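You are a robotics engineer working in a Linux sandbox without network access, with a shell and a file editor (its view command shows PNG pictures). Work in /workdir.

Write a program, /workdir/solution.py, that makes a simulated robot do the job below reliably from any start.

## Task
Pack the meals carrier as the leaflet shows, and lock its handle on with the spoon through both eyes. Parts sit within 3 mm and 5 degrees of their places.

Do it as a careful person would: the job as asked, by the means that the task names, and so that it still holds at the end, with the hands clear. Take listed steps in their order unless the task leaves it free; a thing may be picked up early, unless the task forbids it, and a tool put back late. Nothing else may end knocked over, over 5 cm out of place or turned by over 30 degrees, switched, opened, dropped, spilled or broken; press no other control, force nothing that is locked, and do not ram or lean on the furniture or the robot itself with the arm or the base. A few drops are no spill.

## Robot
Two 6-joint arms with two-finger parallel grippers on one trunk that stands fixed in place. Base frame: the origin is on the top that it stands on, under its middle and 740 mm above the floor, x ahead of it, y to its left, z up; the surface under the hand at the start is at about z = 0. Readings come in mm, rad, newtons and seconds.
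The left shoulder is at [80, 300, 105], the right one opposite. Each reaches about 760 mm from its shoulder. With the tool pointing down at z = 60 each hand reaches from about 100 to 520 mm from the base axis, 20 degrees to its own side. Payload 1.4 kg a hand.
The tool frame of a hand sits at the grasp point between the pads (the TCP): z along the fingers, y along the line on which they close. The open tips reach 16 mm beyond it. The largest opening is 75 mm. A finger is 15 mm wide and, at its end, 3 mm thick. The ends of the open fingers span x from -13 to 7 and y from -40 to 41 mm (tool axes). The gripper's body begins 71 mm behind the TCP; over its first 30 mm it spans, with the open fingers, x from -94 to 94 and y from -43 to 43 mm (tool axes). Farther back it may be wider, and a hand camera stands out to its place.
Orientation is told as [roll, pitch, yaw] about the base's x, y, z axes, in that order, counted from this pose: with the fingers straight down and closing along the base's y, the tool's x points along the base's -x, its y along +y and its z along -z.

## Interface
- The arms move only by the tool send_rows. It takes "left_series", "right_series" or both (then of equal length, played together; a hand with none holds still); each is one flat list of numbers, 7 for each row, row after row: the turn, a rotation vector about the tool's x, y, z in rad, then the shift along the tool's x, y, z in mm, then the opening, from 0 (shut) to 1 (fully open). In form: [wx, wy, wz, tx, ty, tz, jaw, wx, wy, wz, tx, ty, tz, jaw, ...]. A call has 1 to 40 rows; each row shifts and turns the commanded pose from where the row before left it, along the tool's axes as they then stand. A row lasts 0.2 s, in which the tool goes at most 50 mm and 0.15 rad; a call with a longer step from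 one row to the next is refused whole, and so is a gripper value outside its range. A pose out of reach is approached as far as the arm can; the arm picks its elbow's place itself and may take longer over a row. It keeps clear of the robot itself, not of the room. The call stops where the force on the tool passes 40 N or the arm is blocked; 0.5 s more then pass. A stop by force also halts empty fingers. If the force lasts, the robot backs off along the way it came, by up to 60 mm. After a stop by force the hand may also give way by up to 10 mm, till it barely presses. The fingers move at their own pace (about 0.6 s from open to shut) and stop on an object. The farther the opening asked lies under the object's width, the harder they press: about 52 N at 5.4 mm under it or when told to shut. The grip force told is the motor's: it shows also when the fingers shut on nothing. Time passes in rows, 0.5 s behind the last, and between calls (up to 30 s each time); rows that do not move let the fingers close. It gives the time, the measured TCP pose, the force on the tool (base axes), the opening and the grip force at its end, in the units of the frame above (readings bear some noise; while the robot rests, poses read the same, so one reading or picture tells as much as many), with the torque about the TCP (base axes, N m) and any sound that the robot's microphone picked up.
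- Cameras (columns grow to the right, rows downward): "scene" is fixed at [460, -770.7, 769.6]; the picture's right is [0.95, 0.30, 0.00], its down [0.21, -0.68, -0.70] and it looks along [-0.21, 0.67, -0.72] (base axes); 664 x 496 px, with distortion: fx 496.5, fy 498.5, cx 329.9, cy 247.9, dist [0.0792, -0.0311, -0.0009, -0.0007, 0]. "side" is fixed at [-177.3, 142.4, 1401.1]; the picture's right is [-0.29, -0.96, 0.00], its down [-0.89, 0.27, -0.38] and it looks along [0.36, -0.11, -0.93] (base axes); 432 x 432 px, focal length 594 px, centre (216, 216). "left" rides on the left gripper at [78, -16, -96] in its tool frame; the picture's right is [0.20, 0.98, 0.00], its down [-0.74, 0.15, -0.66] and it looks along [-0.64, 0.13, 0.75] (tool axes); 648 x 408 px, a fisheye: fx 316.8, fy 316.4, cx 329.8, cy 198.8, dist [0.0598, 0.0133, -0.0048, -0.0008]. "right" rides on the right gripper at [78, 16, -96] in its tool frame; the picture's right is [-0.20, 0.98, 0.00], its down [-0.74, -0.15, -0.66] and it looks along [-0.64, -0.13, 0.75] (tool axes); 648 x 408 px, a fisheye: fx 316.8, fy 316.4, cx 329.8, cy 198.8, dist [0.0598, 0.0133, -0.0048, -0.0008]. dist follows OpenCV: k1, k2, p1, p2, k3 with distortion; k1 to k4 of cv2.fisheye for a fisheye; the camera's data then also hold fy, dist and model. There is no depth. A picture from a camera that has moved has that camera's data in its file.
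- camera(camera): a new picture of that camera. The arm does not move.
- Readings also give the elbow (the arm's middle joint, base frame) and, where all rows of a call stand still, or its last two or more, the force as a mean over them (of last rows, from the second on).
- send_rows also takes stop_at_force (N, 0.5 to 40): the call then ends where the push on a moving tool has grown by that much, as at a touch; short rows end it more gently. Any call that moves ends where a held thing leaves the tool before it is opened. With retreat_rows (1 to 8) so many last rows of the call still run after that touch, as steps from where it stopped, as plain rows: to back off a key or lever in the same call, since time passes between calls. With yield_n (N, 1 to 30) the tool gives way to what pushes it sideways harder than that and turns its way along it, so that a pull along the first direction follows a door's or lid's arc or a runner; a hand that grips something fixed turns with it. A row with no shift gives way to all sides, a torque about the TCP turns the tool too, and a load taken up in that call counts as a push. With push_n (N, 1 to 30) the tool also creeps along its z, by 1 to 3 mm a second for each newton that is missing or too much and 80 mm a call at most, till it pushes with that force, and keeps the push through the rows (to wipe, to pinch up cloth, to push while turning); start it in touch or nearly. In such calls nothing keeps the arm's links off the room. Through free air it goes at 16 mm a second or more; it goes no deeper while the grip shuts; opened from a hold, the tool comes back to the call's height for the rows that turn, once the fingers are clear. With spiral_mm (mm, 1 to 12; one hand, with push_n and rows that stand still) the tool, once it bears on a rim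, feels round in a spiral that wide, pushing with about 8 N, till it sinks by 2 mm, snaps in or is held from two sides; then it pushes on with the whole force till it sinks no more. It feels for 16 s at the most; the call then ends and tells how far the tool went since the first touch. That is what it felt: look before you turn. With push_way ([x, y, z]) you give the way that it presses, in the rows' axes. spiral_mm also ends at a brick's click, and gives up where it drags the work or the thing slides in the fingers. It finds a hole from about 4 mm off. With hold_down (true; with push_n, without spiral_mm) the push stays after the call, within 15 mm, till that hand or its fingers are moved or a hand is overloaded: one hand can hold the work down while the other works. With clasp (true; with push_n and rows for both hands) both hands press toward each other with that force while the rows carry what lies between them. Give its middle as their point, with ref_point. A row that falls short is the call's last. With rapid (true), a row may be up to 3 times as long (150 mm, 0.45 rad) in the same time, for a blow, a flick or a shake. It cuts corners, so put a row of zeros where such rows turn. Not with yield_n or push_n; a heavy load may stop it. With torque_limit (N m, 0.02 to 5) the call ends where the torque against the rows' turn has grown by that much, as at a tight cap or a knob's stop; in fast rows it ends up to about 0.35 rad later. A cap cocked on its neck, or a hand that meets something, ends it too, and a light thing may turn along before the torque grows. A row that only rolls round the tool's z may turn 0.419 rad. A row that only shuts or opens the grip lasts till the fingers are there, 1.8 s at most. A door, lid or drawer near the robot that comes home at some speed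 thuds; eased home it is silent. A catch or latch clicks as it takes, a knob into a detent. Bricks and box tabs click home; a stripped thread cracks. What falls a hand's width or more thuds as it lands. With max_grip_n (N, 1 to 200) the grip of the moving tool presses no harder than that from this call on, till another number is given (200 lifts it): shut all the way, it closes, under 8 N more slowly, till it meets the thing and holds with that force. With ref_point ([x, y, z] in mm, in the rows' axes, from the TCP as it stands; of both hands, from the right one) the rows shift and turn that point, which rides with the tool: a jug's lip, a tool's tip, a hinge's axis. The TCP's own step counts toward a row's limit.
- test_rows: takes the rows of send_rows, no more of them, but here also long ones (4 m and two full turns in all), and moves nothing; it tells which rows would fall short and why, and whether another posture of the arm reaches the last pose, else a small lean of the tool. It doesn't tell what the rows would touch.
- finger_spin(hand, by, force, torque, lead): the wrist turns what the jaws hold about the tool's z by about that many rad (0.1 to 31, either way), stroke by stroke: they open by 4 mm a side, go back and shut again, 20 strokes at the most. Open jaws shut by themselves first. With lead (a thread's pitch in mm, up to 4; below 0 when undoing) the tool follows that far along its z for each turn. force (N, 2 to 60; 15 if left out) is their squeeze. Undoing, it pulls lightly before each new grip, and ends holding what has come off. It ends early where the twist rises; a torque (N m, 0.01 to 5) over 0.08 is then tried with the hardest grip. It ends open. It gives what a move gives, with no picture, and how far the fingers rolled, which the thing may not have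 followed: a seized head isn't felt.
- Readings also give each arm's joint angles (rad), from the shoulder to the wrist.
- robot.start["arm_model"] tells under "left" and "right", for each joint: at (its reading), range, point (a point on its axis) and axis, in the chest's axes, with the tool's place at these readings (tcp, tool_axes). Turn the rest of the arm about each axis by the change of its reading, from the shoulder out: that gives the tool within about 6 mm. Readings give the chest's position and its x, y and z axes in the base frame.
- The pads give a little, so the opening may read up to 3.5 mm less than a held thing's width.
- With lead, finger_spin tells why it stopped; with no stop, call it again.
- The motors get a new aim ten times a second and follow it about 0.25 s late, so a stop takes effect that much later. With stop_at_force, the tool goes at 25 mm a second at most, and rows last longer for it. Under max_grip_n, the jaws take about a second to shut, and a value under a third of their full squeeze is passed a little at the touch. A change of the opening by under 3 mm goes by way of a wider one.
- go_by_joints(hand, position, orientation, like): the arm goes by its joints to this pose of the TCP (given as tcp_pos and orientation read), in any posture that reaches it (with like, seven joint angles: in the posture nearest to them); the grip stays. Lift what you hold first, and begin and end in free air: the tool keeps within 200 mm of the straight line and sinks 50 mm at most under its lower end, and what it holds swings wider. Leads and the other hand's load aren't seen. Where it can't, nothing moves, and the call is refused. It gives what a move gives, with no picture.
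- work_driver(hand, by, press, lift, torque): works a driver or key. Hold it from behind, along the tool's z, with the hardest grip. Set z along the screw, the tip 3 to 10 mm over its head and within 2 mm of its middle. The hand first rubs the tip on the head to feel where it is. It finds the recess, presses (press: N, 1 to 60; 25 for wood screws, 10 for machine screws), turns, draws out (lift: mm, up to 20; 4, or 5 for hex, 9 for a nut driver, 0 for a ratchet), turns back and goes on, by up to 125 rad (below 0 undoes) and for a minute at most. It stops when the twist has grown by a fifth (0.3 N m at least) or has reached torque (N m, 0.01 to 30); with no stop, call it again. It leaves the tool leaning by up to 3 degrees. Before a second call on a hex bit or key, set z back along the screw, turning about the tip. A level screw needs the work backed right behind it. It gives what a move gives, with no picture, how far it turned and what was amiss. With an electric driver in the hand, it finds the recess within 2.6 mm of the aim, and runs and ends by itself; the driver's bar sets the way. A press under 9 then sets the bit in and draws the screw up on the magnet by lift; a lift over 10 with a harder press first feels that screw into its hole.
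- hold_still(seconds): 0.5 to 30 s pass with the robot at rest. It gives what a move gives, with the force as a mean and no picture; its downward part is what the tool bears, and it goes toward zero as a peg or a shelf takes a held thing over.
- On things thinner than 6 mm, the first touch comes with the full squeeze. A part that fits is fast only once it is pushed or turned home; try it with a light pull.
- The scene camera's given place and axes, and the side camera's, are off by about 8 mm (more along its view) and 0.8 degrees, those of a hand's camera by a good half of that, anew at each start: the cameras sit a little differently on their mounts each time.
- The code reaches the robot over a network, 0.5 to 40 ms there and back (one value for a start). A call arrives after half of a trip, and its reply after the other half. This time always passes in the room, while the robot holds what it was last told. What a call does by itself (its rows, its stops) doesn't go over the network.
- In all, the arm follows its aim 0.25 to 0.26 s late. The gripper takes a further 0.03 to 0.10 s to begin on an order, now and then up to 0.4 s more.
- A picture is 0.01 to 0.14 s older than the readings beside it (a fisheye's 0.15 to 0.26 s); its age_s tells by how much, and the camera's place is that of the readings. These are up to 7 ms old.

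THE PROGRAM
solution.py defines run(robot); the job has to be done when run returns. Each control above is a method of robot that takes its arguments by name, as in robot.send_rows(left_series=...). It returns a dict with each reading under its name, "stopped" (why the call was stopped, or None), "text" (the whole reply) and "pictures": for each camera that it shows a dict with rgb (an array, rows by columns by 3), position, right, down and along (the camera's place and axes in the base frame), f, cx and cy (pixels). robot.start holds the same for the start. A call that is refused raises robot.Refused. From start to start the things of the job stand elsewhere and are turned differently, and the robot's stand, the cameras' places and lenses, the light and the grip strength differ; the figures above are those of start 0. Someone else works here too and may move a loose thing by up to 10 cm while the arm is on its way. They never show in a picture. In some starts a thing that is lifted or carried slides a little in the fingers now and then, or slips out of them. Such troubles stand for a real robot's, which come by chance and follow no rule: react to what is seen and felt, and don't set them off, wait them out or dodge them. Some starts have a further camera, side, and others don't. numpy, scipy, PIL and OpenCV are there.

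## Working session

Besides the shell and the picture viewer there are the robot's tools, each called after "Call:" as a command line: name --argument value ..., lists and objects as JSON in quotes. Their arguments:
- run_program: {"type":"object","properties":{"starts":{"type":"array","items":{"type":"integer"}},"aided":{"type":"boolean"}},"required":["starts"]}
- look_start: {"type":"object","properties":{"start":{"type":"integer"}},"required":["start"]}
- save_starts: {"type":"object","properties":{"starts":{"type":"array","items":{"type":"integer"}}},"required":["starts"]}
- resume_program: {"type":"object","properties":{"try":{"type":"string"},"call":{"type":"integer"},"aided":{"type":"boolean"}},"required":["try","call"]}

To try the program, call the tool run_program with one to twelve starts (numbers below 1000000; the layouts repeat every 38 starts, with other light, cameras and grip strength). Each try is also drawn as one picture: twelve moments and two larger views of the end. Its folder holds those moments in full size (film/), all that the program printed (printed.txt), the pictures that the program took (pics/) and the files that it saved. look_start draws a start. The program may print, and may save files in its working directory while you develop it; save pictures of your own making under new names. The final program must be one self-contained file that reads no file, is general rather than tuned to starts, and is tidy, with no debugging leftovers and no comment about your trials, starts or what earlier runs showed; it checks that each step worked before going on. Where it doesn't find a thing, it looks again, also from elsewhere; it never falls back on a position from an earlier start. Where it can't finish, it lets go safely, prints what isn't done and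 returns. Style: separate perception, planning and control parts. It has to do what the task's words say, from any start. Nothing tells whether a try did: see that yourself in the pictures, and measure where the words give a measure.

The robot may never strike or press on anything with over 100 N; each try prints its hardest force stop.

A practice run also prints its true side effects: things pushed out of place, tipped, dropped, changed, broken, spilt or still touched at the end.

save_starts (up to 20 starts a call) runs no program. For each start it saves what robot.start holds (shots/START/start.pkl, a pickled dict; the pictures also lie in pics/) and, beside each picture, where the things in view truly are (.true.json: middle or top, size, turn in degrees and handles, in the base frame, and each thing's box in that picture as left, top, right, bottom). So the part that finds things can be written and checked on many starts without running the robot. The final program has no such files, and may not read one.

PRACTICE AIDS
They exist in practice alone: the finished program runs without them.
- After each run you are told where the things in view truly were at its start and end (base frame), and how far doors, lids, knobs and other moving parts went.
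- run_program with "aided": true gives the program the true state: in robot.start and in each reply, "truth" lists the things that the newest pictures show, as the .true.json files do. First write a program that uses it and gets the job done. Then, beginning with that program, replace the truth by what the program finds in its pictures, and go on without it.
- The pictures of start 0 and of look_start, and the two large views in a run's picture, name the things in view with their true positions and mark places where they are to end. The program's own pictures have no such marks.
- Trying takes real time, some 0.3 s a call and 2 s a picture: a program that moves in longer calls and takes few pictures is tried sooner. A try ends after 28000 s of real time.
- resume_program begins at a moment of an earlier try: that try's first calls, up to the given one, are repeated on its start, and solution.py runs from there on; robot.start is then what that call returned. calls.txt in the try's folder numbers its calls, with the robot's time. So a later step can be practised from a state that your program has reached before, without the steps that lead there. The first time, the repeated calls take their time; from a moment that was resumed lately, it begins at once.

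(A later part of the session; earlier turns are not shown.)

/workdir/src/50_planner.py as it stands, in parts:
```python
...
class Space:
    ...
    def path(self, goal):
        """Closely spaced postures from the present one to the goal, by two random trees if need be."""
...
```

View /workdir/dev/a.png

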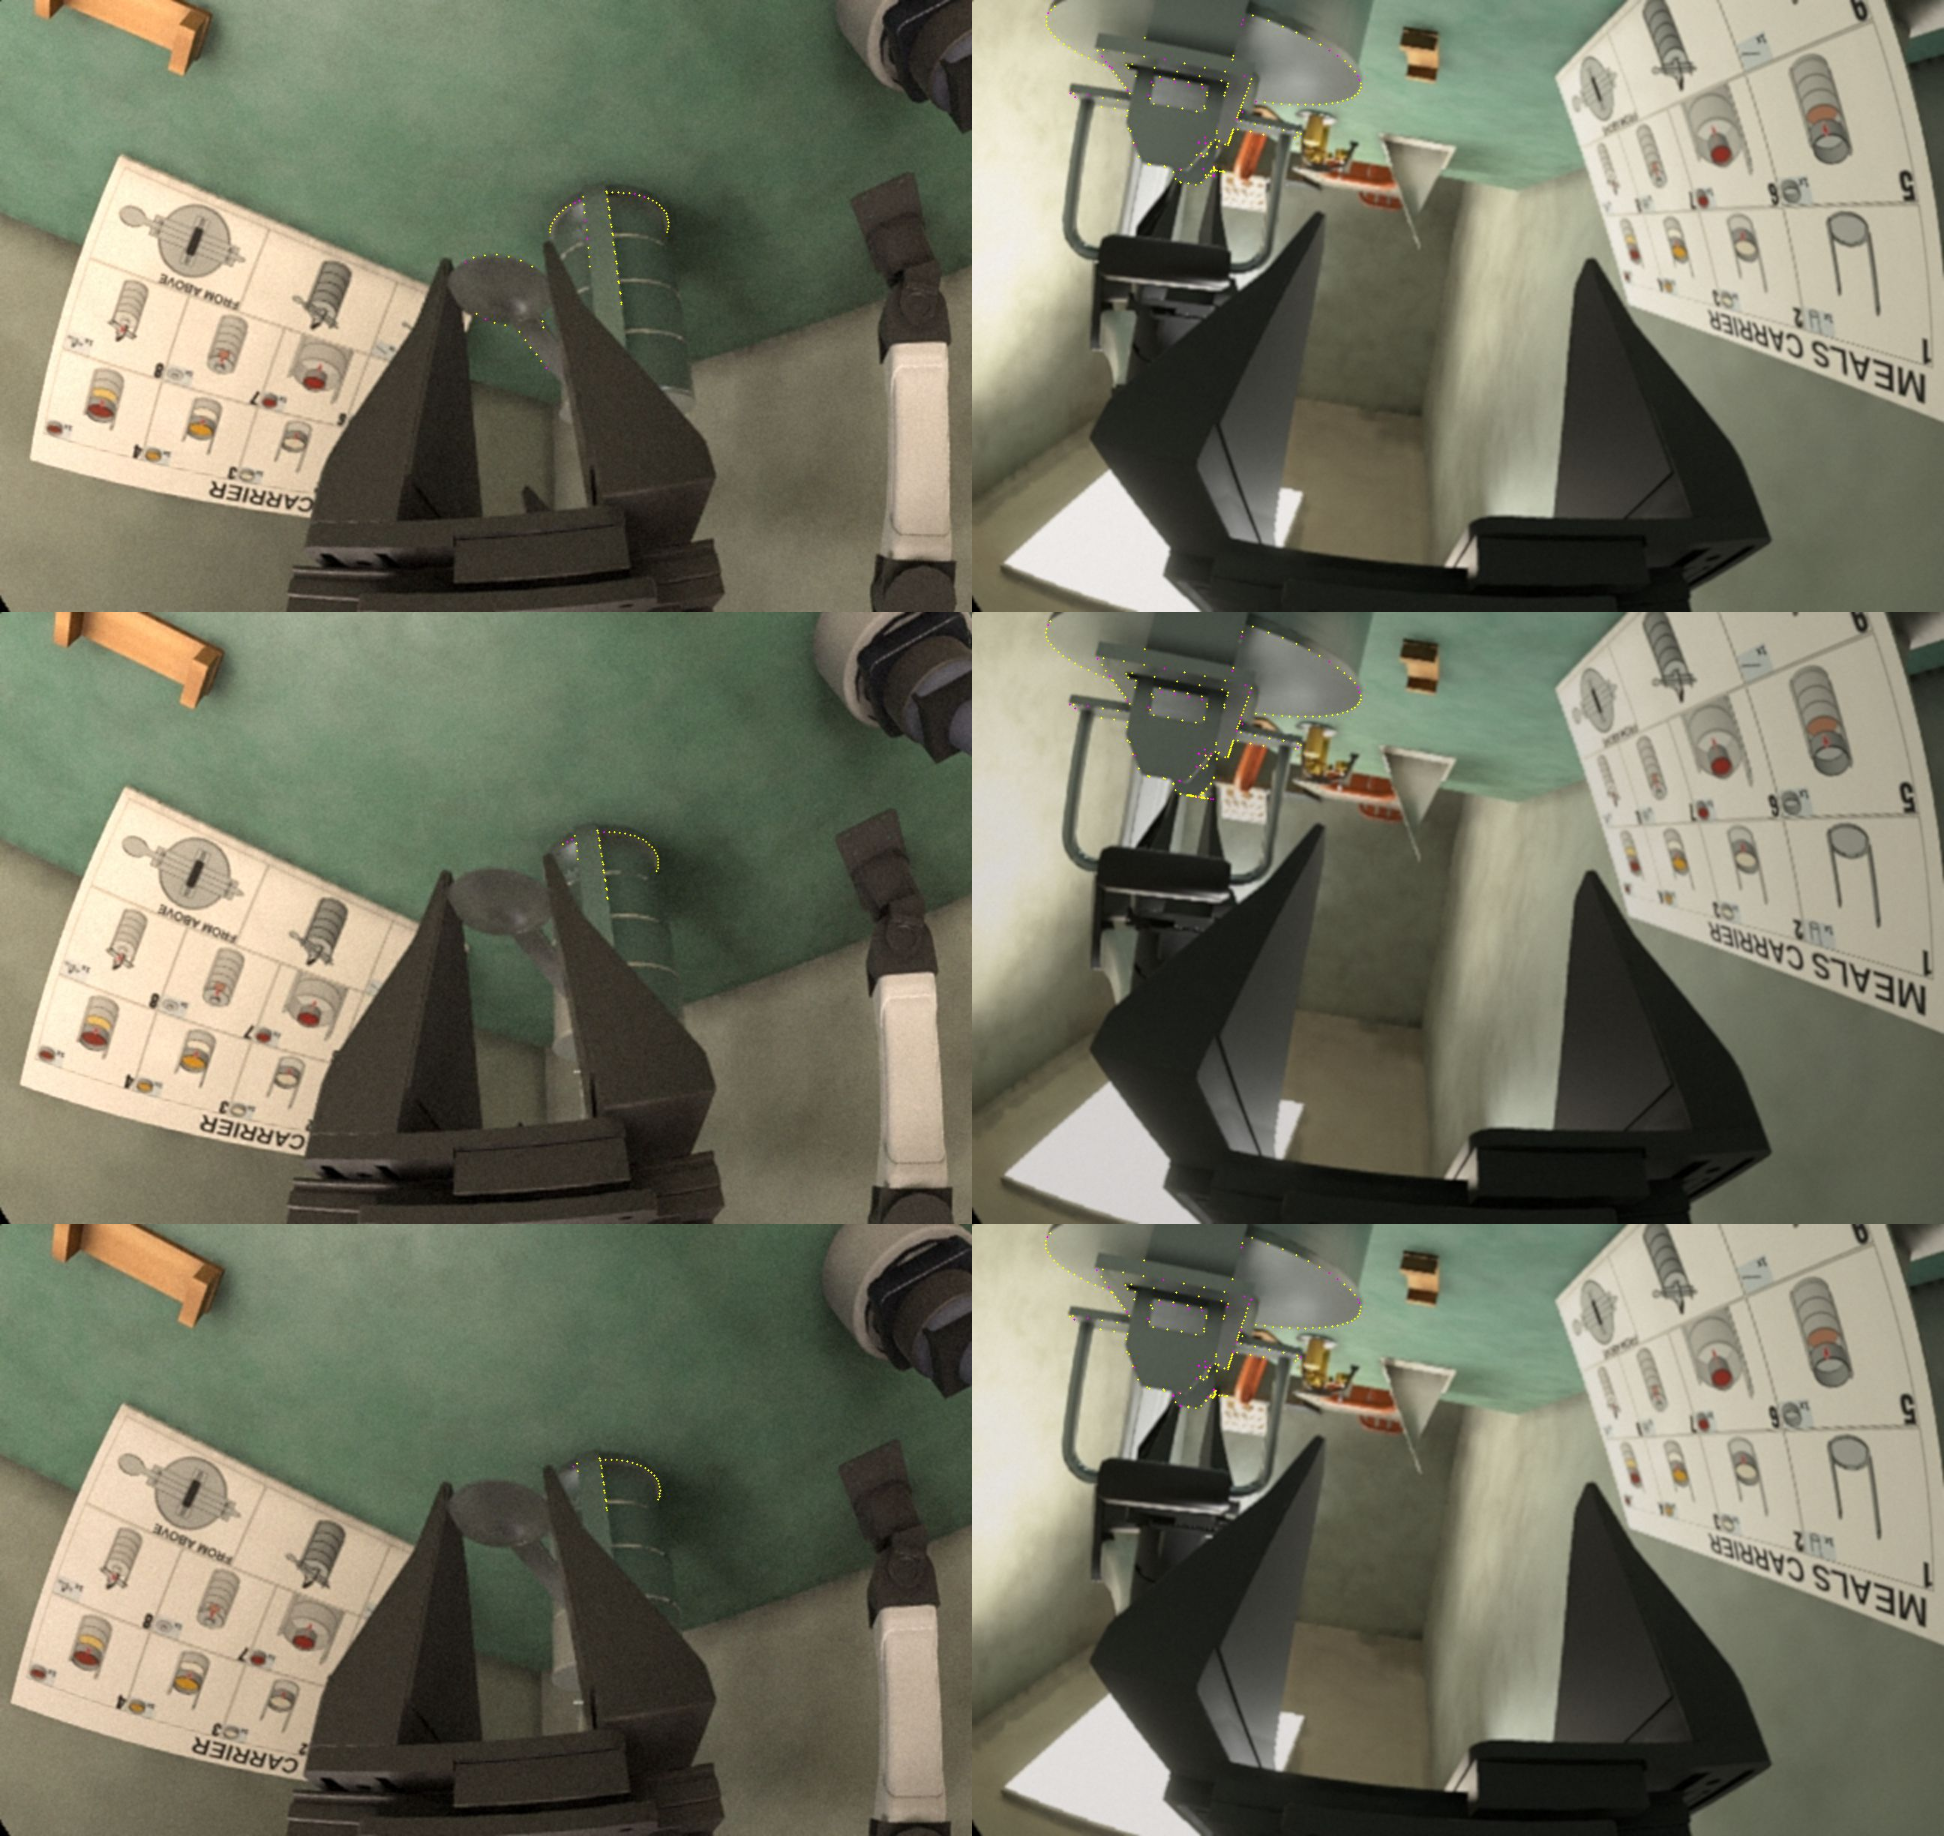

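```bash
cd /workdir && cat src/20_models.py src/30_pictures.py
```

```text
# =============================================================================
# Models: the shapes of the parts and of the robot
# =============================================================================

SKIN = 0.2  # solids hide this much less than they fill, so that their own edges stay in view


class Hull:
    """A convex solid."""

    def __init__(self, corners):
        planes = np.unique(ConvexHull(corners).equations.round(6), axis=0)
        self.normals, self.offsets = planes[:, :3].T, planes[:, 3]

    def distance(self, points):
        return (points @ self.normals + self.offsets).max(-1)

    def hides(self, points, eye):
        rate = (eye - points) @ self.normals + 1e-9
        t = -(points @ self.normals + self.offsets + SKIN) / rate
        return np.where(rate < 0, t, 0).max(1, initial=0) < np.where(rate > 0, t, 1).min(1, initial=1)


class Box(Hull):
    def __init__(self, xs, ys, zs):
        corners = np.array(list(itertools.product(xs, ys, zs)), float)
        super().__init__(corners)
        self.middle, self.half = corners.mean(0), np.ptp(corners, axis=0) / 2

    def distance(self, points):
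        excess = np.abs(points - self.middle) - self.half
        return np.linalg.norm(np.maximum(excess, 0), axis=-1) + np.minimum(excess.max(-1), 0)


class Tube:
    """An upright tube, or a full cylinder if it has no bore."""

    def __init__(self, radius, bottom, top, bore=-np.inf):
        self.radius, self.bottom, self.top, self.bore = radius, bottom, top, bore

    def distance(self, points):
        r, z = np.hypot(points[..., 0], points[..., 1]), points[..., 2]
        a, b = np.maximum(r - self.radius, self.bore - r), np.maximum(z - self.top, self.bottom - z)
        return np.hypot(np.maximum(a, 0), np.maximum(b, 0)) + np.minimum(np.maximum(a, b), 0)

    def hides(self, points, eye):
        ray = eye - points + 1e-9
        ends = (np.array([self.bottom + SKIN, self.top - SKIN]) - points[:, 2:]) / ray[:, 2:]
        first, last = np.clip(np.sort(ends, axis=1), 0, 1).T
        nearest = np.clip(-(points * ray)[:, :2].sum(1) / (ray * ray)[:, :2].sum(1), first, last)
        r = [np.linalg.norm((points + t[:, None] * ray)[:, :2], axis=1) for t in (nearest, first, last)]
        return (first < last) & (r[0] < self.radius - SKIN) & (np.maximum(r[1], r[2]) > self.bore + SKIN)


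class Shape:
    """A rigid thing: edge points with tangents, the solids that fill it, and its footprint's radius."""

    def __init__(self, edges, solids, radius, symmetry=0.0):
        edges = np.vstack(edges)
        self.points, self.tangents = edges[:, :3], edges[:, 3:]
        self.solids, self.radius = solids, radius
        self.symmetry = symmetry  # the least turn that leaves it looking the same; 0 if round

    def distance(self, points):
        return np.min([solid.distance(points) for solid in self.solids], axis=0)

    def hides(self, points, eye):
        return np.any([solid.hides(points, eye) for solid in self.solids], axis=0)


def ellipse(x, a, b, z, angles):
    c, s = np.cos(angles), np.sin(angles)
    return np.c_[x + a * c, b * s, z + 0 * c, unit(np.c_[-a * s, b * c, 0 * c])]


def circle(radius, z, count):
    return ellipse(0, radius, radius, z, np.arange(count) * 2 * np.pi / count)


def polyline(corners, counts):
    """So many edge points on each side; one count more than sides closes the line."""
    corners, sides = np.array(corners, float), []
    for a, b, count in zip(corners, np.roll(corners, -1, 0), counts):
        inset = min(0.3, 1.5 / np.linalg.norm(b - a))
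        t = np.linspace(inset, 1 - inset, count)[:, None]
        sides.append(np.c_[a + t * (b - a), np.tile(unit(b - a), (count, 1))])
    return np.vstack(sides)


def flat_polyline(corners, z, counts):
    return polyline([(x, y, z) for x, y in corners], counts)


def twice(edges):
    """The edges and their copy after half a turn."""
    return np.vstack([edges, edges * (-1, -1, 1, -1, -1, 1)])


TIN_RADIUS, TIN_BORE, TIN_HEIGHT, TIN_FOOT = 52.0, 49.65, 47.0, 5.5
TIN_FLOOR, FOOD_LEVEL, PICKLE_LEVEL = 5.0, 25.0, 20.0
STRAP_INSIDE, STRAP_OUTSIDE, STRAP_TOP = 57.1, 60.1, 221.0
EYE_BOTTOM, EYE_TOP = 202.0, 208.0
SPOON_TIP, SPOON_BOWL, SPOON_BOTTOM, SPOON_TOP = -104.0, 83.0, 24.0, 26.4
SPOON_LYING = pose(rot_y(-0.021), (0, 0, -21.8))  # on the bare table; its own axes are those of its rest


def tin_shape(level):
    edges = [circle(TIN_RADIUS, TIN_HEIGHT, 72), circle(TIN_BORE, TIN_HEIGHT, 72), circle(TIN_RADIUS, TIN_FOOT, 36)]
    return Shape(edges, [Tube(TIN_RADIUS, TIN_FOOT, TIN_HEIGHT, TIN_BORE), Tube(TIN_BORE, 0, level)], TIN_RADIUS)


def frame_shape():
    edges, solids = [circle(56, 9.5, 72), circle(50.6, 9.5, 48)], [Tube(56, 0, 9.5, 50.6), Tube(56, 0, 4)]
    strap = [(-10, 10), (-10, 213), (-5, STRAP_TOP), (5, STRAP_TOP), (10, 213), (10, 10)]
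    eye = [(-6.2, EYE_BOTTOM), (6.2, EYE_BOTTOM), (6.2, EYE_TOP), (-6.2, EYE_TOP)]
    for x in (STRAP_INSIDE, STRAP_OUTSIDE):
        edges.append(twice(polyline([(x, y, z) for y, z in strap], (24, 3, 3, 3, 24))))
        edges.append(twice(polyline([(x, y, z) for y, z in eye], (4, 2, 4, 2))))
    for xs in ((STRAP_INSIDE, STRAP_OUTSIDE), (-STRAP_INSIDE, -STRAP_OUTSIDE)):
        solids += [Box(xs, (-10, 10), (0, EYE_BOTTOM)), Box(xs, (-6.2, 6.2), (EYE_TOP, STRAP_TOP)),
                   Box(xs, (-10, -6.2), (0, 213)), Box(xs, (6.2, 10), (0, 213))]
    return Shape(edges, solids, 61, np.pi)


def handle_shape():
    plate = [(10, -38), (10, -16), (70, -16), (70, 16), (10, 16), (10, 38), (-10, 38)]
    slot = [(55.45, -11.4), (61.6, -11.4), (61.6, 11.4), (55.45, 11.4)]
    edges = [twice(flat_polyline(plate, 3, (5, 14, 8, 14, 5, 4))), twice(flat_polyline(slot, 3, (2, 5, 2, 5)))]
    solids = [Box((-70, 70), (-16, 16), (0, 3)), Box((-10, 10), (-38, 38), (0, 3)),
              Box((-8, 8), (-23, 23), (44, 60)), Box((-3, 3), (-35, 35), (48, 56)),
              Box((-3, 3), (30, 37), (0, 52)), Box((-3, 3), (-37, -30), (0, 52))]
    return Shape(edges, solids, 72, np.pi)


def spoon_shape():
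    shank = [(60, 4.5), (-94, 4.5), (SPOON_TIP, 1.8), (SPOON_TIP, -1.8), (-94, -4.5), (60, -4.5)]
    zs = (SPOON_BOTTOM, SPOON_TOP)
    edges = [flat_polyline(shank, z, (24, 3, 2, 3, 24)) for z in zs]
    edges.append(ellipse(SPOON_BOWL, 21, 14.5, 26.6, np.linspace(-2.6, 2.6, 24)))
    return Shape(edges, [Hull([(x, y, z) for x, y in shank for z in zs]), Box((64, 102), (-13, 13), zs)], 104, 2 * np.pi)


def rest_shape():
    top = flat_polyline([(47, -20), (57, -20), (57, 20), (47, 20)], SPOON_BOTTOM, (3, 8, 3, 8))
    base = flat_polyline([(60, -20), (60, 20), (-60, 20)], 5, (8, 24))
    solids = [Box((-60, 60), (-20, 20), (0, 5)), Box((47, 57), (-20, 20), (0, SPOON_BOTTOM)),
              Box((-57, -47), (-20, 20), (0, SPOON_BOTTOM))]
    return Shape([twice(top), twice(base)], solids, 64, np.pi)


def leaflet_shape():
    face = [(-210.4, -96, 5), (210.4, -96, 5), (210.4, 54, 266), (-210.4, 54, 266)]
    stand = [(x, y, 0) for x in (-210.4, 210.4) for y in (-96, 96)]
    return Shape([polyline(face, (50, 40, 50, 40))], [Hull(face + stand)], 232, 2 * np.pi)


SHAPES = {
    "frame": frame_shape(),
    "rice tin": tin_shape(FOOD_LEVEL),
    "dal tin": tin_shape(FOOD_LEVEL),
    "curry tin": tin_shape(FOOD_LEVEL),
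    "empty tin": tin_shape(TIN_FLOOR),
    "cup": Shape([circle(23.8, 27, 52), circle(22.9, 27, 52)],
                 [Tube(23.8, 0, 27, 22.9), Tube(23.8, 0, PICKLE_LEVEL)], 24),
    "lid": Shape([circle(53.4, 7.5, 80), circle(18, 24, 28)], [Tube(53.4, 4, 7.5), Tube(18, 0, 24)], 54),
    "handle": handle_shape(),
    "spoon": spoon_shape(),
    "rest": rest_shape(),
    "leaflet": leaflet_shape(),
}
TINS = ("rice tin", "dal tin", "curry tin", "empty tin")
PACKING_ORDER = TINS + ("cup", "lid", "handle", "spoon")
PARTS = ("frame",) + PACKING_ORDER
MAST = Shape([circle(48, 45, 8)], [Tube(54, 0, 140), Tube(34, 0, 1500)], 54)

# A finger in tool axes, y counted from its pad.
FINGER_OUTLINE = [(8.24, 19.1, -46.15), (8.36, 9.76, -24.15), (8.04, 6.06, -14.15), (8.16, 4.29, -4.15),
                  (8.21, 1.41, 11.35), (7.6, -1.17, 11.35), (-2.66, -1.25, 11.35), (-16.61, -1.15, -4.15),
                  (-34.87, 0.16, -24.15), (-47.55, 1.0, -38.15)]
# Its cross-sections: z, back and front x, thickness.
FINGER_SECTIONS = np.array([(-66, -90, 10, 25), (-50, -88, 10, 24), (-44, -62, 9, 20), (-36, -47, 9, 16),
                            (-22, -35, 9, 11), (-10, -24, 8, 7), (0, -15, 8, 5), (7, -12, 8, 4), (14, -9, 8, 4)])
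FINGER = Hull([(x, y, z) for z, back, front, thick in FINGER_SECTIONS
               for x in (back - 1, front + 1.5) for y in (-2.5, thick + 1)])
RAIL = Box((-96, 8), (-48, 48), (-88, -66))


def finger_edges():
    edges = polyline(FINGER_OUTLINE, (8, 4, 4, 5, 3, 4, 6, 6, 4)) + (0, FULL_GAP / 2, 0, 0, 0, 0)
    edges = np.vstack([edges, edges * (1, -1, 1, 1, -1, 1)])
    return edges[:, :3], edges[:, 3:]


def gripper_hides(points, eye, gap):
    """Which points, in tool axes, the fingers and their rail hide from an eye."""
    hidden = RAIL.hides(points, eye)
    for mirror in ((1, 1, 1), (1, -1, 1)):
        hidden |= FINGER.hides(points * mirror - (0, gap / 2, 0), eye * mirror - (0, gap / 2, 0))
    return hidden


def camera_mount(hand):
    s = SIDE[hand]
    axes = [[0.2029 * s, 0.9792, 0], [-0.7386, 0.1531 * s, -0.6565], [-0.6428, 0.1332 * s, 0.7544]]
    return pose(rot(rotvec(np.transpose(axes))), (78.2, -16.2 * s, -96.7))


# Balls are rows of x, y, z and radius.
FINGER_BALLS = np.array([(x, thick / 2, z, thick / 2) for z, back, front, thick in FINGER_SECTIONS
                         for x in np.linspace(back + thick / 2, front - thick / 2, 4)])
LINK_BALLS = (
    np.array([(0, 0, -60, 50), (20, 0, 0, 50)]),
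    np.array([(0, 0, z, 36) for z in (55, 100, 145, 190)] + [(0, 0, 230, 44), (0, 0, 264, 48)]),
    np.array([(-50, 0, 40, 46)] + [(-60, 0, z, 36) for z in (80, 120, 160, 200)] + [(-60, 0, 245, 44)]),
    np.array([(-50, 0, 25, 34), (-45, 0, 74, 36), (-80, 0, 74, 36)]),
    np.array([(0, 0, 0, 38), (0, 0, 35, 33), (0, 0, 60, 32)]),
)
RAIL_BALLS = np.array([(x, y, -78, 9) for x in np.linspace(-87, -7, 7) for y in np.linspace(-36, 36, 6)])
CAMERA_BALLS = np.array([(86, -18, -106, 22)] + [(x, -0.18 * (x + 15), -111, 8) for x in range(-10, 70, 12)])


def moved_balls(T, balls):
    return np.concatenate([apply(T, balls[:, :3]), balls[:, 3:]], axis=1)


def finger_balls(tool, gap):
    balls = FINGER_BALLS + (0, gap / 2, 0, 0)
    return moved_balls(tool, np.vstack([balls, balls * (1, -1, 1, 1)]))


def palm_balls(hand, tool):
    return moved_balls(tool, np.vstack([RAIL_BALLS, CAMERA_BALLS * (1, SIDE[hand], 1, 1)]))


def link_balls(links):
    return np.vstack([moved_balls(T, balls) for T, balls in zip(links, LINK_BALLS)])


def balls_hide(balls, points, eye):
    ray, centres = points - eye, balls[:, :3] - eye
    length = np.linalg.norm(ray, axis=1, keepdims=True)
    ahead = ray @ centres.T / length
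    t = np.clip(ahead, 0, length)
    return ((centres**2).sum(1) - 2 * t * ahead + t**2 < balls[:, 3] ** 2).any(1)


# =============================================================================
# Perception: pictures and the fit of a shape to their edges
# =============================================================================

EDGE_BINS = 12
GLOW = 0.7  # pixels by which a bright face overlaps a black one


class Picture:
    """One camera image, with its lens and its edge maps."""

    def __init__(self, data):
        self.rgb = np.ascontiguousarray(data["rgb"])
        self.height, self.width = self.rgb.shape[:2]
        self.focal = np.array([data["f"], data.get("fy", data["f"])])
        self.centre = np.array([data["cx"], data["cy"]]) - 0.5
        self.dist = data.get("dist")
        self.fisheye = data.get("model") == "fisheye"
        axes = np.array([data["right"], data["down"], data["along"]], float).T
        left, _, right = np.linalg.svd(axes)
        self.told_pose = pose(left @ right, data["position"])
        mix = np.array([[0.33, 0.34, 0.33], [-1.0, 1.3, -0.3], [0.4, 0.3, -0.7]], np.float32)
        self.tones = cv2.transform(self.rgb.astype(np.float32), mix)

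    def project(self, points):
        """Pixels of points given in the camera's axes."""
        xy, z = points[..., :2], points[..., 2:]
        if self.fisheye:
            r = np.maximum(np.linalg.norm(xy, axis=-1, keepdims=True), 1e-9)
            angle = np.minimum(np.arctan2(r, z), 1.7)
            a, (k1, k2, k3, k4) = angle**2, self.dist[:4]
            xy = xy / r * angle * (1 + a * (k1 + a * (k2 + a * (k3 + a * k4))))
        else:
            xy = np.clip(xy / np.maximum(z, 1.0), -1.2, 1.2)
            if self.dist is not None:
                k1, k2, p1, p2, k3 = self.dist
                x, y = xy[..., 0], xy[..., 1]
                a = x * x + y * y
                k = 1 + a * (k1 + a * (k2 + a * k3))
                xy = np.stack([x * k + 2 * p1 * x * y + p2 * (a + 2 * x * x),
                               y * k + 2 * p2 * x * y + p1 * (a + 2 * y * y)], -1)
        return xy * self.focal + self.centre

    def contains(self, pixels, border=4):
        u, v = pixels[..., 0], pixels[..., 1]
        return (u > border) & (u < self.width - 1 - border) & (v > border) & (v < self.height - 1 - border)

    def sample(self, image, pixels):
        return cv2.remap(image, pixels.astype(np.float32), None, cv2.INTER_LINEAR,
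                         borderMode=cv2.BORDER_REPLICATE)

    def colours(self, points):
        return self.sample(self.rgb, self.project(points)[None])[0].astype(float)

    def distances(self):
        """For each edge direction, the distance of every pixel to the nearest such edge, in tenths of a pixel."""
        smooth = cv2.GaussianBlur(self.tones, (0, 0), 1.0)
        gain = 100 / (cv2.GaussianBlur(self.tones[..., 0], (0, 0), 3) + 25)
        gx, gy = cv2.Sobel(smooth, -1, 1, 0), cv2.Sobel(smooth, -1, 0, 1)
        xx, yy, xy = (gx * gx).sum(2), (gy * gy).sum(2), (gx * gy).sum(2)
        angle, size = 0.5 * np.arctan2(2 * xy, xx - yy), np.sqrt(xx + yy) * gain
        edges = cv2.Canny((size * np.cos(angle)).astype(np.int16), (size * np.sin(angle)).astype(np.int16),
                          18, 34, L2gradient=True) > 0
        distances = np.full((EDGE_BINS, self.height, self.width), 255, np.uint8)
        for k in range(EDGE_BINS):
            blank = ~edges | (np.abs(wrap(angle - k * np.pi / EDGE_BINS, np.pi)) > 0.33)
            distance = cv2.distanceTransform(blank.astype(np.uint8), cv2.DIST_L2, 3)
            distances[k, 1:-1, 1:-1] = np.minimum(10 * distance[1:-1, 1:-1] + 0.5, 255)
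        return distances

    def index_of(self, pixels):
        """Places in a flat edge map; what lies outside the picture gets its blank border."""
        u = np.clip(pixels[..., 0] + 0.5, 0, self.width - 1).astype(int)
        return u + self.width * np.clip(pixels[..., 1] + 0.5, 0, self.height - 1).astype(int)

    def edge_nearness(self, index, normals, reach):
        """1 on an edge with such a normal, falling to 0 at so many pixels from it."""
        bins = np.rint(np.arctan2(normals[..., 1], normals[..., 0]) * (EDGE_BINS / np.pi)).astype(int)
        distance = self.distances.take(index + bins * self.height * self.width, mode="wrap")
        return np.maximum(0, 1 - distance * np.float32(0.1 / reach))

    def edges_across(self, pixels, normals, spread):
        """Offset along each normal of the most likely edge, its strength and its signed contrast."""
        offsets = np.arange(-7, 7.01, 0.5)
        along = normals[:, ::-1] * (1, -1)
        grid = pixels[:, None] + offsets[:, None] * normals[:, None]
        profile = sum(self.sample(self.tones, grid + k * along[:, None]) for k in (-2, -1, 0, 1, 2)) / 5
        level = profile[..., 0]
        slope = np.linalg.norm(profile[:, 2:] - profile[:, :-2], axis=2)
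        slope = (slope[:, :-2] + 2 * slope[:, 1:-1] + slope[:, 2:]) / 4
        before, here, after = slope[:, :-2], slope[:, 1:-1], slope[:, 2:]
        peak = (here > before) & (here >= after)
        place = offsets[3:-3] + 0.25 * (after - before) / np.maximum(2 * here - before - after, 1e-6) * peak
        strength = here * 100 / (level.mean(1, keepdims=True) + 25)
        merit = np.where(peak, np.log(np.clip(strength - 2.0, 1e-3, 25)) - 0.5 * (place / spread) ** 2, -1e9)
        rows, best = np.arange(len(pixels)), merit.argmax(1)
        low, high = level[rows, best + 1], level[rows, best + 5]
        return place[rows, best], strength[rows, best] * peak[rows, best], (high - low) / (high + low + 10)


class Outline:
    """A shape's edge points as one picture shows them, with their change under a twist of the shape."""

    def __init__(self, picture, seen_pose, points, tangents):
        R, inside = seen_pose[:3, :3], apply(seen_pose, points)
        self.pixels = picture.project(inside)
        by_shift = np.stack([picture.project(inside + 0.01 * R[:, k]) - self.pixels for k in range(3)], -1) * 100
        self.flow = np.concatenate([by_shift, np.cross(points[:, None], by_shift)], -1)
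        self.normals = unit(np.einsum("nij,nj->ni", by_shift, tangents))[:, ::-1] * (1, -1)
        self.across = np.einsum("ni,nij->nj", self.normals, self.flow)


class Fit:
    """A shape matched to a picture's edges, starting from a Gaussian belief about its pose."""

    def __init__(self, picture, expected, covariance, visible_edges, rng):
        self.picture, self.expected, self.visible_edges = picture, expected, visible_edges
        values, vectors = np.linalg.eigh(covariance)
        self.root = vectors * np.sqrt(np.maximum(values, 1e-14))
        self.support, self.merit, self.count = 0.0, -np.inf, 0
        self.points, self.tangents = visible_edges(expected)
        if len(self.points) >= 16:
            for start in self._coarse_starts(rng):
                self._refine(start)

    def _pose_at(self, z):
        return self.expected @ exp_twist(self.root @ z)

    def _coarse_starts(self, rng):
        """Promising poses, in units of the belief's spread, by an annealed random search."""
        stride = max(1, len(self.points) // 90)
        points, tangents = self.points[::stride], self.tangents[::stride]

        def search(mean, root, count):
            outline = Outline(self.picture, self._pose_at(mean), points, tangents)
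            flow = outline.flow @ self.root
            reach = np.sqrt(np.mean(np.sum((flow @ root) ** 2, axis=(1, 2))))
            steps = rng.standard_normal((count, 6)) @ root.T
            pixels = outline.pixels + (steps @ flow.reshape(-1, 6).T).reshape(count, -1, 2)
            index = self.picture.index_of(pixels)
            score = self.picture.edge_nearness(index, outline.normals, np.clip(0.4 * reach, 2.5, 9)).mean(1)
            return mean + steps[np.argsort(0.004 * np.sum((mean + steps) ** 2, 1) - score)], flow, reach

        starts = [np.zeros(6)]
        if search(starts[0], np.eye(6), 1)[2] < 1.2:
            return starts
        ranked, flow, reach = search(starts[0], 1.3 * np.eye(6), 3000)
        for _ in range(3):
            mean, root = ranked[0], 0.45 * np.eye(6)
            apart = np.linalg.norm((ranked - mean) @ flow.reshape(-1, 6).T, axis=1) / np.sqrt(len(flow))
            ranked = ranked[apart > 0.4 * reach]
            for _ in range(5):
                elite, _, left = search(mean, root, 300)
                mean = elite[:12].mean(0)
                root = np.linalg.cholesky(np.cov(elite[:24].T) + 0.12 * root @ root.T)
                if left < 2.0:
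                    break
            starts.append(mean)
        return starts

    def _refine(self, z):
        """Robust Gauss-Newton steps; the result is kept if it is the best so far."""
        points, tangents = self.visible_edges(self._pose_at(z)) if z.any() else (self.points, self.tangents)
        if len(points) < 16:
            return
        glow = GLOW
        share = min(1.0, 30 / len(points)) / 0.35**2
        for spread in (2.0, 1.5, 1.1, 0.9, 0.8, 0.7):
            outline = Outline(self.picture, self._pose_at(z), points, tangents)
            offset, strength, contrast = self.picture.edges_across(outline.pixels, outline.normals, spread)
            trust = np.clip((strength - 2.0) / 5.0, 0, 1)
            weight = share * trust * np.maximum(0, 1 - ((offset + glow * contrast) / (2 * spread)) ** 2) ** 2
            # Bright faces look a little larger than they are: that glow is a seventh unknown.
            J = np.c_[outline.across @ self.root, -contrast]
            target = offset + J[:, :6] @ z
            prior = np.diag([1, 1, 1, 1, 1, 1, 6.0])
            solution = np.linalg.solve(J.T * weight @ J + prior, J.T * weight @ target + prior[6] * GLOW)
            z, glow = solution[:6], solution[6]
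        residual = target - J @ solution
        hits = np.clip(strength - 2.0, 0, 1.5) / 1.5 * np.exp(-0.5 * (residual / 0.7) ** 2)
        support = hits.sum() / max(len(points), 0.8 * len(self.points))
        merit = support - 0.004 * z @ z
        if merit > self.merit:
            J = np.c_[outline.across, -contrast]
            A, b = J.T * weight @ J, J.T * weight @ target
            A[6, 6] += prior[6, 6]
            b[6] += prior[6, 6] * GLOW
            self.information = A[:6, :6] - np.outer(A[:6, 6], A[6, :6]) / A[6, 6]
            self.pull = b[:6] - A[:6, 6] * b[6] / A[6, 6]
            self.support, self.merit, self.count = support, merit, len(points)
            self.surprise, self.pose = np.linalg.norm(z), self._pose_at(z)
            self.dbg = (points, outline, offset, residual, weight / share, contrast, glow, hits)  # DEV
```

```bash
cd /workdir && for s in 110 98; do echo "=== $s"; t=$(grep -m1 "ERRAND spoon" runs/020_start$s/trace.txt | awk '{print $1}'); grep layout runs/020_start$s/trace.txt; W=130 dev/tr 20 $s $t $((t+95)) 1 | grep -v " frame n\| lid n\| handle n" | head -40; done
```

```text
=== 110
  80 layout tot 5.6  [1.9 0.9 0.6 0.2 2.8 1.1 0.5 2. ]
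 598 SEATED handle 0.34 [-1.0 0.0 197.4 | 0.1 0.2 y0.0] true [ 1. 0.3 227. ] 0 [185.0, 80.0, 110.0] -108.0
 598 == ck7 call 463
 598 ERRAND spoon seat
 607 #110 r spoon n104 sup 0.69 z0.9 d 1.4/0.2 W[365.7 -220.1 0.1 | -0.0 0.0 y113.9] 
 607 #110 r rest n83 sup 0.84 z1.9 d 1.4/0.1 W[378.9 -249.7 -0.1 | -0.0 0.1 y114.0] 
 612 #111 r spoon n104 sup 0.67 z1.4 d 1.2/0.1 W[365.7 -220.2 0.1 | -0.0 0.0 y113.9] 
 616 #112 r spoon n100 sup 0.64 z1.3 d 1.4/0.2 W[365.1 -219.4 0.0 | 0.0 0.0 y113.8] 
 616 gate [-1.4 -0.8 -0.2] 7
 619 right grip 0.0
 620 !! Setback: the fingers did not close on the spoon
 620 == ck8 call 480
 626 ERRAND spoon seat
 626 #113 r spoon n104 sup 0.69 z0.5 d 2.1/0.1 W[365.2 -221.3 0.0 | 0.0 0.0 y113.9] 
 626 #113 r rest n82 sup 0.86 z1.2 d 1.2/0.2 W[378.8 -249.8 -0.0 | -0.0 0.1 y113.9] 
 631 #114 r spoon n104 sup 0.67 z0.6 d 0.5/0.1 W[366.0 -221.2 0.0 | 0.0 0.0 y114.0] 
 635 #115 r spoon n104 sup 0.64 z1.5 d 0.9/0.3 W[365.8 -220.7 0.1 | -0.0 0.1 y113.9] 
 635 gate [-0.3 0.3 0.2] 6
 638 right grip 0.0
 639 !! Setback: the fingers did not close on the spoon
 639 == ck9 call 500
 645 ERRAND spoon seat
 648 #116 r spoon n121 sup 0.77 z1.0 d 2.8/0.3 W[364.0 -218.1 0.1 | -0.0 0.0 y114.1] 
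 648 #116 r rest n72 sup 0.85 z1.7 d 1.9/0.3 W[378.8 -249.7 -0.1 | -0.0 0.0 y114.0] 
 652 #117 r spoon n128 sup 0.73 z1.6 d 1.1/0.1 W[365.8 -220.7 0.2 | -0.0 -0.0 y114.0] 
 656 #118 r spoon n105 sup 0.73 z1.2 d 1.1/0.1 W[365.2 -220.0 0.2 | 0.0 0.0 y114.0] 
 656 gate [-0.7 0.1 -0.1] 5
 659 right grip 0.0
 660 !! Setback: the fingers did not close on the spoon
 660 == ck10 call 521
 666 ERRAND spoon seat
 668 #119 r spoon n104 sup 0.70 z0.4 d 1.3/0.3 W[365.0 -221.0 0.0 | 0.0 0.0 y113.7] 
 668 #119 r rest n77 sup 0.85 z1.6 d 1.5/0.3 W[378.7 -249.8 -0.1 | -0.0 0.0 y113.9] 
 672 #120 r spoon n104 sup 0.67 z1.1 d 1.6/0.1 W[366.7 -223.0 0.1 | 0.0 -0.0 y113.9] 
 676 #121 r spoon n104 sup 0.65 z0.9 d 0.7/0.1 W[366.7 -222.9 0.1 | 0.0 0.0 y113.9] 
 676 gate [-0.1 0.5 -1.3] 3
 680 right grip 0.0
 681 !! Setback: the fingers did not close on the spoon
 681 == ck11 call 542
 687 ERRAND spoon seat
 689 #122 r spoon n103 sup 0.70 z0.7 d 3.5/0.1 W[365.2 -219.8 0.0 | 0.0 -0.0 y114.0] 
=== 98
  74 layout tot 14.6 frame(285,79,166) frame(350,80,58) [2.1 1.5 0.9 1.1 0.7 3.8 0.4 0.4 6.3]
 189 layout tot 14.4 frame(390,50,52) [1.  1.4 0.9 1.2 0.9 3.8 0.5 0.4 6.3]
 236 layout tot 14.5 frame(390,50,52) [1.1 1.4 0.9 1.2 0.9 3.8 0.5 0.4 6.3]
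 279 layout tot 14.3 frame(350,80,58) [1.2 1.4 0.9 1.1 0.7 3.8 0.4 0.4 6.2]
 369 layout tot 14.4 frame(350,90,73) [0.2 1.3 0.9 1.  0.5 3.9 0.6 0.3 6.4]
 455 layout tot 13.4  [1.3 0.9 1.  0.5 3.7 0.6 0.3 6.5]
 964 SEATED handle 0.14 [0.3 -0.0 197.4 | -0.1 -0.0 y180.0] true [ 0. 0. 227.] 0 [351.0, 91.0, 110.0] 74.0
 964 == ck13 call 693
 964 ERRAND spoon seat
 971 #156 r spoon n52 sup 0.92 z1.1 d 1.5/0.2 W[438.8 -213.4 0.0 | 0.0 0.0 y-63.2] 
 971 #156 r rest n59 sup 0.81 z2.4 d 0.6/0.2 W[437.6 -211.3 -0.2 | 0.0 -0.0 y116.9] 
 975 #157 r spoon n52 sup 0.92 z0.8 d 0.8/0.1 W[438.8 -213.4 0.0 | -0.0 0.0 y-63.2] 
 979 #158 r spoon n67 sup 0.80 z1.6 d 1.5/0.1 W[438.7 -212.7 0.0 | -0.0 0.1 y-63.3] 
 979 gate [ 0.5 -0.9 -0.1] 2
 982 right grip 27.3
 989 cost 0.8
 997 #161 l spoon n36 sup 0.97 z3.1 d 7.7/5.9 [189.5 -7.8 178.9 | 0.3 6.0 y1.8] 
1003 #163 l spoon n45 sup 0.90 z4.4 d 3.3/3.6 [168.4 3.6 180.0 | 0.0 2.7 y-2.3] 
1003 gate [ 1. 8.9 -0. ] 61
1008 #165 l spoon n46 sup 0.93 z1.6 d 1.2/0.1 [168.6 0.5 179.9 | -0.0 -0.1 y0.0] 
1008 gate [1. 0.4 0.1] 2
1010 BLOCKED
1016 #167 l spoon n45 sup 0.97 z1.2 d 1.2/0.4 [171.5 -8.5 180.7 | -0.1 0.1 y-1.5] 
1016 gate [ 3.9 -5.6 -0.7] 27
1021 #169 l spoon n47 sup 0.94 z0.4 d 0.5/0.2 [169.4 -0.8 180.5 | -0.2 -0.2 y-0.0] 
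1021 gate [ 1.7 -0.8 -1.2] 5
1022 BLOCKED
1028 #171 l spoon n47 sup 0.91 z1.4 d 1.1/0.3 [168.1 -3.2 178.7 | 0.3 -0.1 y-0.7] 
1028 gate [ 0.7 -2. 0.9] 13
1030 BLOCKED
1035 #173 l spoon n50 sup 0.87 z1.0 d 0.9/0.3 [168.0 -6.1 183.0 | -0.0 0.1 y-1.3] 
1035 gate [ 0.4 -3.8 0.1] 22
1037 BLOCKED
1043 #175 l spoon n46 sup 0.96 z1.8 d 1.1/0.5 [177.6 -2.7 174.6 | -1.0 0.1 y-1.8] 
1043 gate [ 9.7 0.6 -4. ] 36
1048 #177 l spoon n51 sup 0.93 z0.9 d 0.6/0.1 [168.8 -1.0 177.4 | 0.1 -0.2 y-0.1] 
1048 gate [ 1.3 -0.9 0.9] 4
1050 BLOCKED
1055 #179 l spoon n52 sup 0.96 z0.7 d 0.5/0.1 [169.9 -8.3 179.2 | 0.1 0.2 y-1.6] 
1055 gate [ 2.4 -5.3 -0.5] 28
1058 BLOCKED
1058 !! Setback: the right hand does not come into line
1058 == ck14 call 797
```

```bash
cd /workdir && export OMP_NUM_THREADS=1 OPENBLAS_NUM_THREADS=1; python -c "
import cv2,numpy as np
L=[(110,110),(110,112),(98,164),(98,165)]
ims=[cv2.resize(cv2.imread('runs/020_start%d/v%03d.jpg'%k),None,fx=0.7,fy=0.7,interpolation=cv2.INTER_AREA) if __import__('os').path.exists('runs/020_start%d/v%03d.jpg'%k) else None for k in L]
cv2.imwrite('dev/a.png',np.vstack([np.hstack(ims[i:i+2]) for i in (0,2)]))
"; grep "guess spoon\|guess rest\|FOUND" runs/020_start110/trace.txt | cut -c1-260; cat src/44_finder.py
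```

```text
  80   guess rest s0.35 (381,-255) m0.74
  80   guess spoon s1.00 (379,-249) m0.79
  80 FOUND frame(185,80,71)~1 rice (229,246,0)~2 dal t(327,-79,0)~0 curry(292,428,0)~3 empty(151,-112,0)~0 cup(331,39,0)~1 lid(588,440,0)~3 handl(420,217,105)~2 spoon(365,-220,113)~34 rest(378,-250,114)~2 leafl(632,125,-97)~2 missing []
# =============================================================================
# Perception: finding things on the table
# =============================================================================

CELL = 3.0
TABLE_CORNERS = np.array([(30.0, -690.0), (790.0, 790.0)])
# Redness and yellowness of what a thing holds or is made of, and how far above its foot that is seen.
TINTS = {"dal tin": (0.11, 0.27, 23), "curry tin": (0.33, 0.1, 22), "cup": (0.33, 0.06, 24),
         "rice tin": (0.01, 0.03, 25), "empty tin": (0, 0.02, 25), "lid": (0, 0.02, 8), "frame": (0, 0.02, 5)}
SEARCH_ORDER = ("dal tin", "curry tin", "cup", "leaflet", "handle", "rest", "spoon", "frame", "lid", "empty tin", "rice tin")
QUARTER_TURN = np.float32([[0, -1], [1, 0]])
SURE, LIKELY = 0.72, 0.55  # merits of a find


def grid(corners, cell, height=0.0):
    xs, ys = (np.arange(low, high, cell) for low, high in corners.T)
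    return np.stack(np.meshgrid(xs, ys, [height], indexing="ij"), -1)[:, :, 0]


def table_in_view(belief, hand, picture, places):
    """Which places of a grid a picture shows, were there no parts on the table."""
    points = apply(inverse(belief.pose(hand + " camera")), places).reshape(-1, 3)
    shown = in_view(belief, hand, picture, points, set(SHAPES) - {"leaflet"})
    return shown.reshape(places.shape[:2]).astype(np.float32)


def tint_match(rgb, name):
    red, green, blue = np.moveaxis(rgb.astype(np.float32), -1, 0)
    total, (redness, yellowness, _) = red + green + blue + 15, TINTS[name]
    miss = np.hypot((red - green) / total - redness, (green - blue) / total - yellowness)
    return np.exp(-0.5 * (miss / (0.05 + 0.2 * np.hypot(redness, yellowness))) ** 2)


class Overlay:
    """A picture laid over a grid on the table, to try a shape at every place at once."""

    def __init__(self, belief, view, places):
        belief.track(view.readings)
        self.picture, self.to_camera = view.picture, inverse(belief.pose(view.hand + " camera"))
        self.places = places
        shown = table_in_view(belief, view.hand, view.picture, self.places[1::3, 1::3] + 20 * UP)
        self.shown = cv2.resize(shown, self.places.shape[1::-1])

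    def _pixels(self, height):
        """The grid's pixels at a height. They vary smoothly, so only every third one is projected."""
        sparse = self.picture.project(apply(self.to_camera, self.places[1::3, 1::3] + height * UP))
        return cv2.resize(sparse.astype(np.float32), self.places.shape[1::-1])

    def _edge_maps(self, height, tangents):
        """For each direction, where such an edge at this height stands out from its surroundings, in percent."""
        pixels = self._pixels(height)
        index = self.picture.index_of(pixels)
        normals = np.stack([*np.gradient(pixels, axis=(0, 1)), self._pixels(height + CELL) - pixels]) @ QUARTER_TURN
        for tangent in tangents:
            near = self.picture.edge_nearness(index, np.tensordot(tangent.astype(np.float32), normals, 1), 4.5)
            yield np.rint(100 * (near - cv2.blur(near, (15, 15)))).astype(np.int16)

    def guesses(self, name, stances, allowed):
        """The two places where the thing fits best, each as score and pose."""
        shape = SHAPES[name]
        chosen = np.linspace(0, len(shape.points) - 1, 48).astype(int)
        points = np.vstack([apply(stance, shape.points[chosen]) for stance in stances])
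        tangents = np.vstack([shape.tangents[chosen] @ stance[:3, :3].T for stance in stances])
        headings = np.rint(np.arctan2(tangents[:, 1], tangents[:, 0]) / np.pi * EDGE_BINS) * (np.abs(tangents[:, 2]) < 0.99)
        kinds = np.c_[tangents[:, 2].round(1), headings % np.where(tangents[:, 2], 2 * EDGE_BINS, EDGE_BINS)]
        totals = np.zeros((len(stances), *self.shown.shape), np.int16)
        for height in np.unique(points[:, 2].round()):
            level = np.flatnonzero(points[:, 2].round() == height)
            _, firsts, kind_of = np.unique(kinds[level], axis=0, return_index=True, return_inverse=True)
            maps = list(self._edge_maps(height, tangents[level[firsts]]))
            for k, kind in zip(level, kind_of.ravel()):
                cells = np.rint(points[k, :2] / CELL).astype(int)
                source, target = (tuple(slice(max(0, c), max(0, n + c)) for c, n in zip(sign * cells, self.shown.shape))
                                  for sign in (1, -1))
                totals[k // len(chosen)][target] += maps[kind][source]
        window = (int(shape.radius / CELL) | 1,) * 2
        score = totals.max(0) / (100 * len(chosen)) * np.minimum(1, 1.6 * cv2.blur(self.shown, window)) * allowed
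        if name in TINTS:
            colours = self.picture.sample(self.picture.rgb, self._pixels(TINTS[name][2]))
            score *= 0.2 + cv2.blur(tint_match(colours, name), window)
        for _ in range(2):
            cell = np.unravel_index(score.argmax(), score.shape)
            yield score[cell], pose(p=self.places[cell]) @ stances[totals[(slice(None), *cell)].argmax()]
            score[np.linalg.norm(self.places - self.places[cell], axis=-1) < 30] = 0


def stances(belief, name):
    """The ways a thing may stand at one place of the table. The leaflet faces the robot."""
    shape = SHAPES[name]
    low, high = (-2.1, -1.05) if name == "leaflet" else (0, shape.symmetry + 1e-6)
    lying = SPOON_LYING if name == "spoon" and "rest" in belief.things else pose()
    return [pose(rot_z(yaw)) @ lying for yaw in np.arange(low, high, 6 / shape.radius)]


def looks_right(belief, views, name):
    """Whether a thing has its colour, and a pale tin its filling."""
    if name not in TINTS or name in belief.parent.values():
        return True
    tints, signs = [], []
    for view in views:
        belief.track(view.readings)
        picture, seen_pose = view.picture, belief.relation(view.hand + " camera", name)[0]

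        def shown(edges):
            return edges[in_view(belief, view.hand, picture, apply(seen_pose, edges[:, :3]), [name])
                         & ~SHAPES[name].solids[0].hides(edges[:, :3], inverse(seen_pose)[:3, 3])]

        face, floor = shown(circle(0.6 * SHAPES[name].radius, TINTS[name][2], 24)), shown(circle(TIN_BORE, 2.5, 36))
        floor = floor[(unit(floor[:, :3] - inverse(seen_pose)[:3, 3]) * unit(floor[:, :3])).sum(1) > 0.16]
        if len(face):
            tints += list(tint_match(picture.colours(apply(seen_pose, face[:, :3])), name))
        if len(floor):
            signs += list(bareness(picture, seen_pose, floor))
    DEV.looks(name, tints, signs)  # DEV
    if name in ("rice tin", "empty tin") and (len(signs) < 6 or (np.median(signs) > 0) != (name == "empty tin")):
        return False
    return len(tints) >= 8 and np.mean(tints) > 0.3


def bareness(picture, seen_pose, floor):
    """Positive where a tin shows its floor's sharp edge, negative where bright rice hides the lower wall."""
    outline = Outline(picture, seen_pose, floor[:, :3], floor[:, 3:])
    offset, strength, _ = picture.edges_across(outline.pixels, outline.normals, 0.8)
    lower, upper = (picture.colours(apply(seen_pose, floor[:, :3] + height * UP)).sum(1) + 15 for height in (8, 27))
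    return np.minimum(strength * (np.abs(offset) < 1.5), 12) / 6 - 1 - 6 * np.log(lower / upper)


def weigh(belief, views, name, guess):
    """Try a guess from the first view against all of them: its merit, and the belief that it leads to."""
    trial, showing, seen, expected = copy.deepcopy(belief), [], 0.0, 0.0
    trial.put(name, guess, on_table(25, 0.08 if SHAPES[name].symmetry else 0))
    for view in views:
        trial.track(view.readings)
        fit, H = match(trial, view, name)
        share = len(fit.points) / len(SHAPES[name].points)
        if share > 0.15 and fit.support > GOOD_SUPPORT:
            trial.absorb(H, fit.information, fit.pull)
            showing.append(view)
        if not showing:
            return 0.0, None
        share *= min(1.0, 450 / np.linalg.norm(fit.expected[:3, 3])) ** 2
        seen, expected = seen + share * fit.support, expected + share
    return seen / (expected + 0.12) * looks_right(trial, showing, name), trial


def table_guesses(belief, views, name, corners):
    """Likely places of a thing, each as score, pose and view. The spoon and its rest are first sought at each other."""
    partner = {"spoon": "rest", "rest": "spoon"}.get(name)
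    if partner in belief.things and belief.parent[partner] is None:
        for view, turn in itertools.product(views, (0, np.pi)):
            belief.track(view.readings)
            if match(belief, view, partner)[0].support > SURE:
                yield 1.0, upright(belief.pose(partner), 0) @ pose(rot_z(turn)), view
    places = grid(np.rint(corners / (3 * CELL)) * 3 * CELL, CELL)
    allowed = np.all([np.linalg.norm(places - belief.pose(other)[:3, 3], axis=-1) > SHAPES[other].radius + 10
                      for other in belief.things if other in TINTS and belief.parent[other] is None], axis=0)
    if "leaflet" in belief.things:
        allowed &= SHAPES["leaflet"].distance(apply(inverse(belief.pose("leaflet")), places)) > 30
    guesses = [(score, guess, view) for view in views
               for score, guess in Overlay(belief, view, places).guesses(name, stances(belief, name), allowed)]
    yield from sorted(guesses, key=lambda entry: -entry[0])


def find(belief, views, name, corners, most):
    """Search some views for a missing thing, and believe in it if a place has enough merit."""
    scene = copy.deepcopy(belief)
    best, tried = None, []
    for score, guess, view in table_guesses(scene, views, name, corners):
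        if score > 0.08 and sum(np.less(gap_between(guess, T), (25, 1)).all() for T in tried) < 2:
            tried.append(guess)
            merit, trial = weigh(scene, sorted(views, key=lambda other: (other is not view, other.hand != view.hand)), name, guess)
            DEV.guess(name, score, guess, merit)  # DEV
            if merit > most:
                best, most = trial, merit
            if most > SURE + 0.04 * (name == "spoon") or len(tried) == 6:
                break
    if best:
        best.track(belief.readings)
        vars(belief).update(vars(best))


def find_missing(belief, views, corners, merits=(SURE, LIKELY)):
    """Sure finds come first: they gauge the arms, and no look-alike can take their places."""
    for merit, name in itertools.product(merits, SEARCH_ORDER):
        if name in belief.missing:
            find(belief, views, name, corners, SURE if name == "spoon" else merit)  # any straight line is much like a spoon


def gauge(belief, views):
    """The first finds were linearised far from the truth: weigh all their evidence anew."""
    readings, verdicts = belief.readings, {}
    belief.doubt_all()
    for view in views:
        belief.track(view.readings)
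        observe_fingers(belief, view)
        for name in SEARCH_ORDER:
            seen = observe(belief, [view], name) if name in belief.things else None
            verdicts[name] = verdicts.get(name) if seen is None else seen
    belief.track(readings)
    for name, seen in verdicts.items():
        if not seen:
            belief.forget(name)
```

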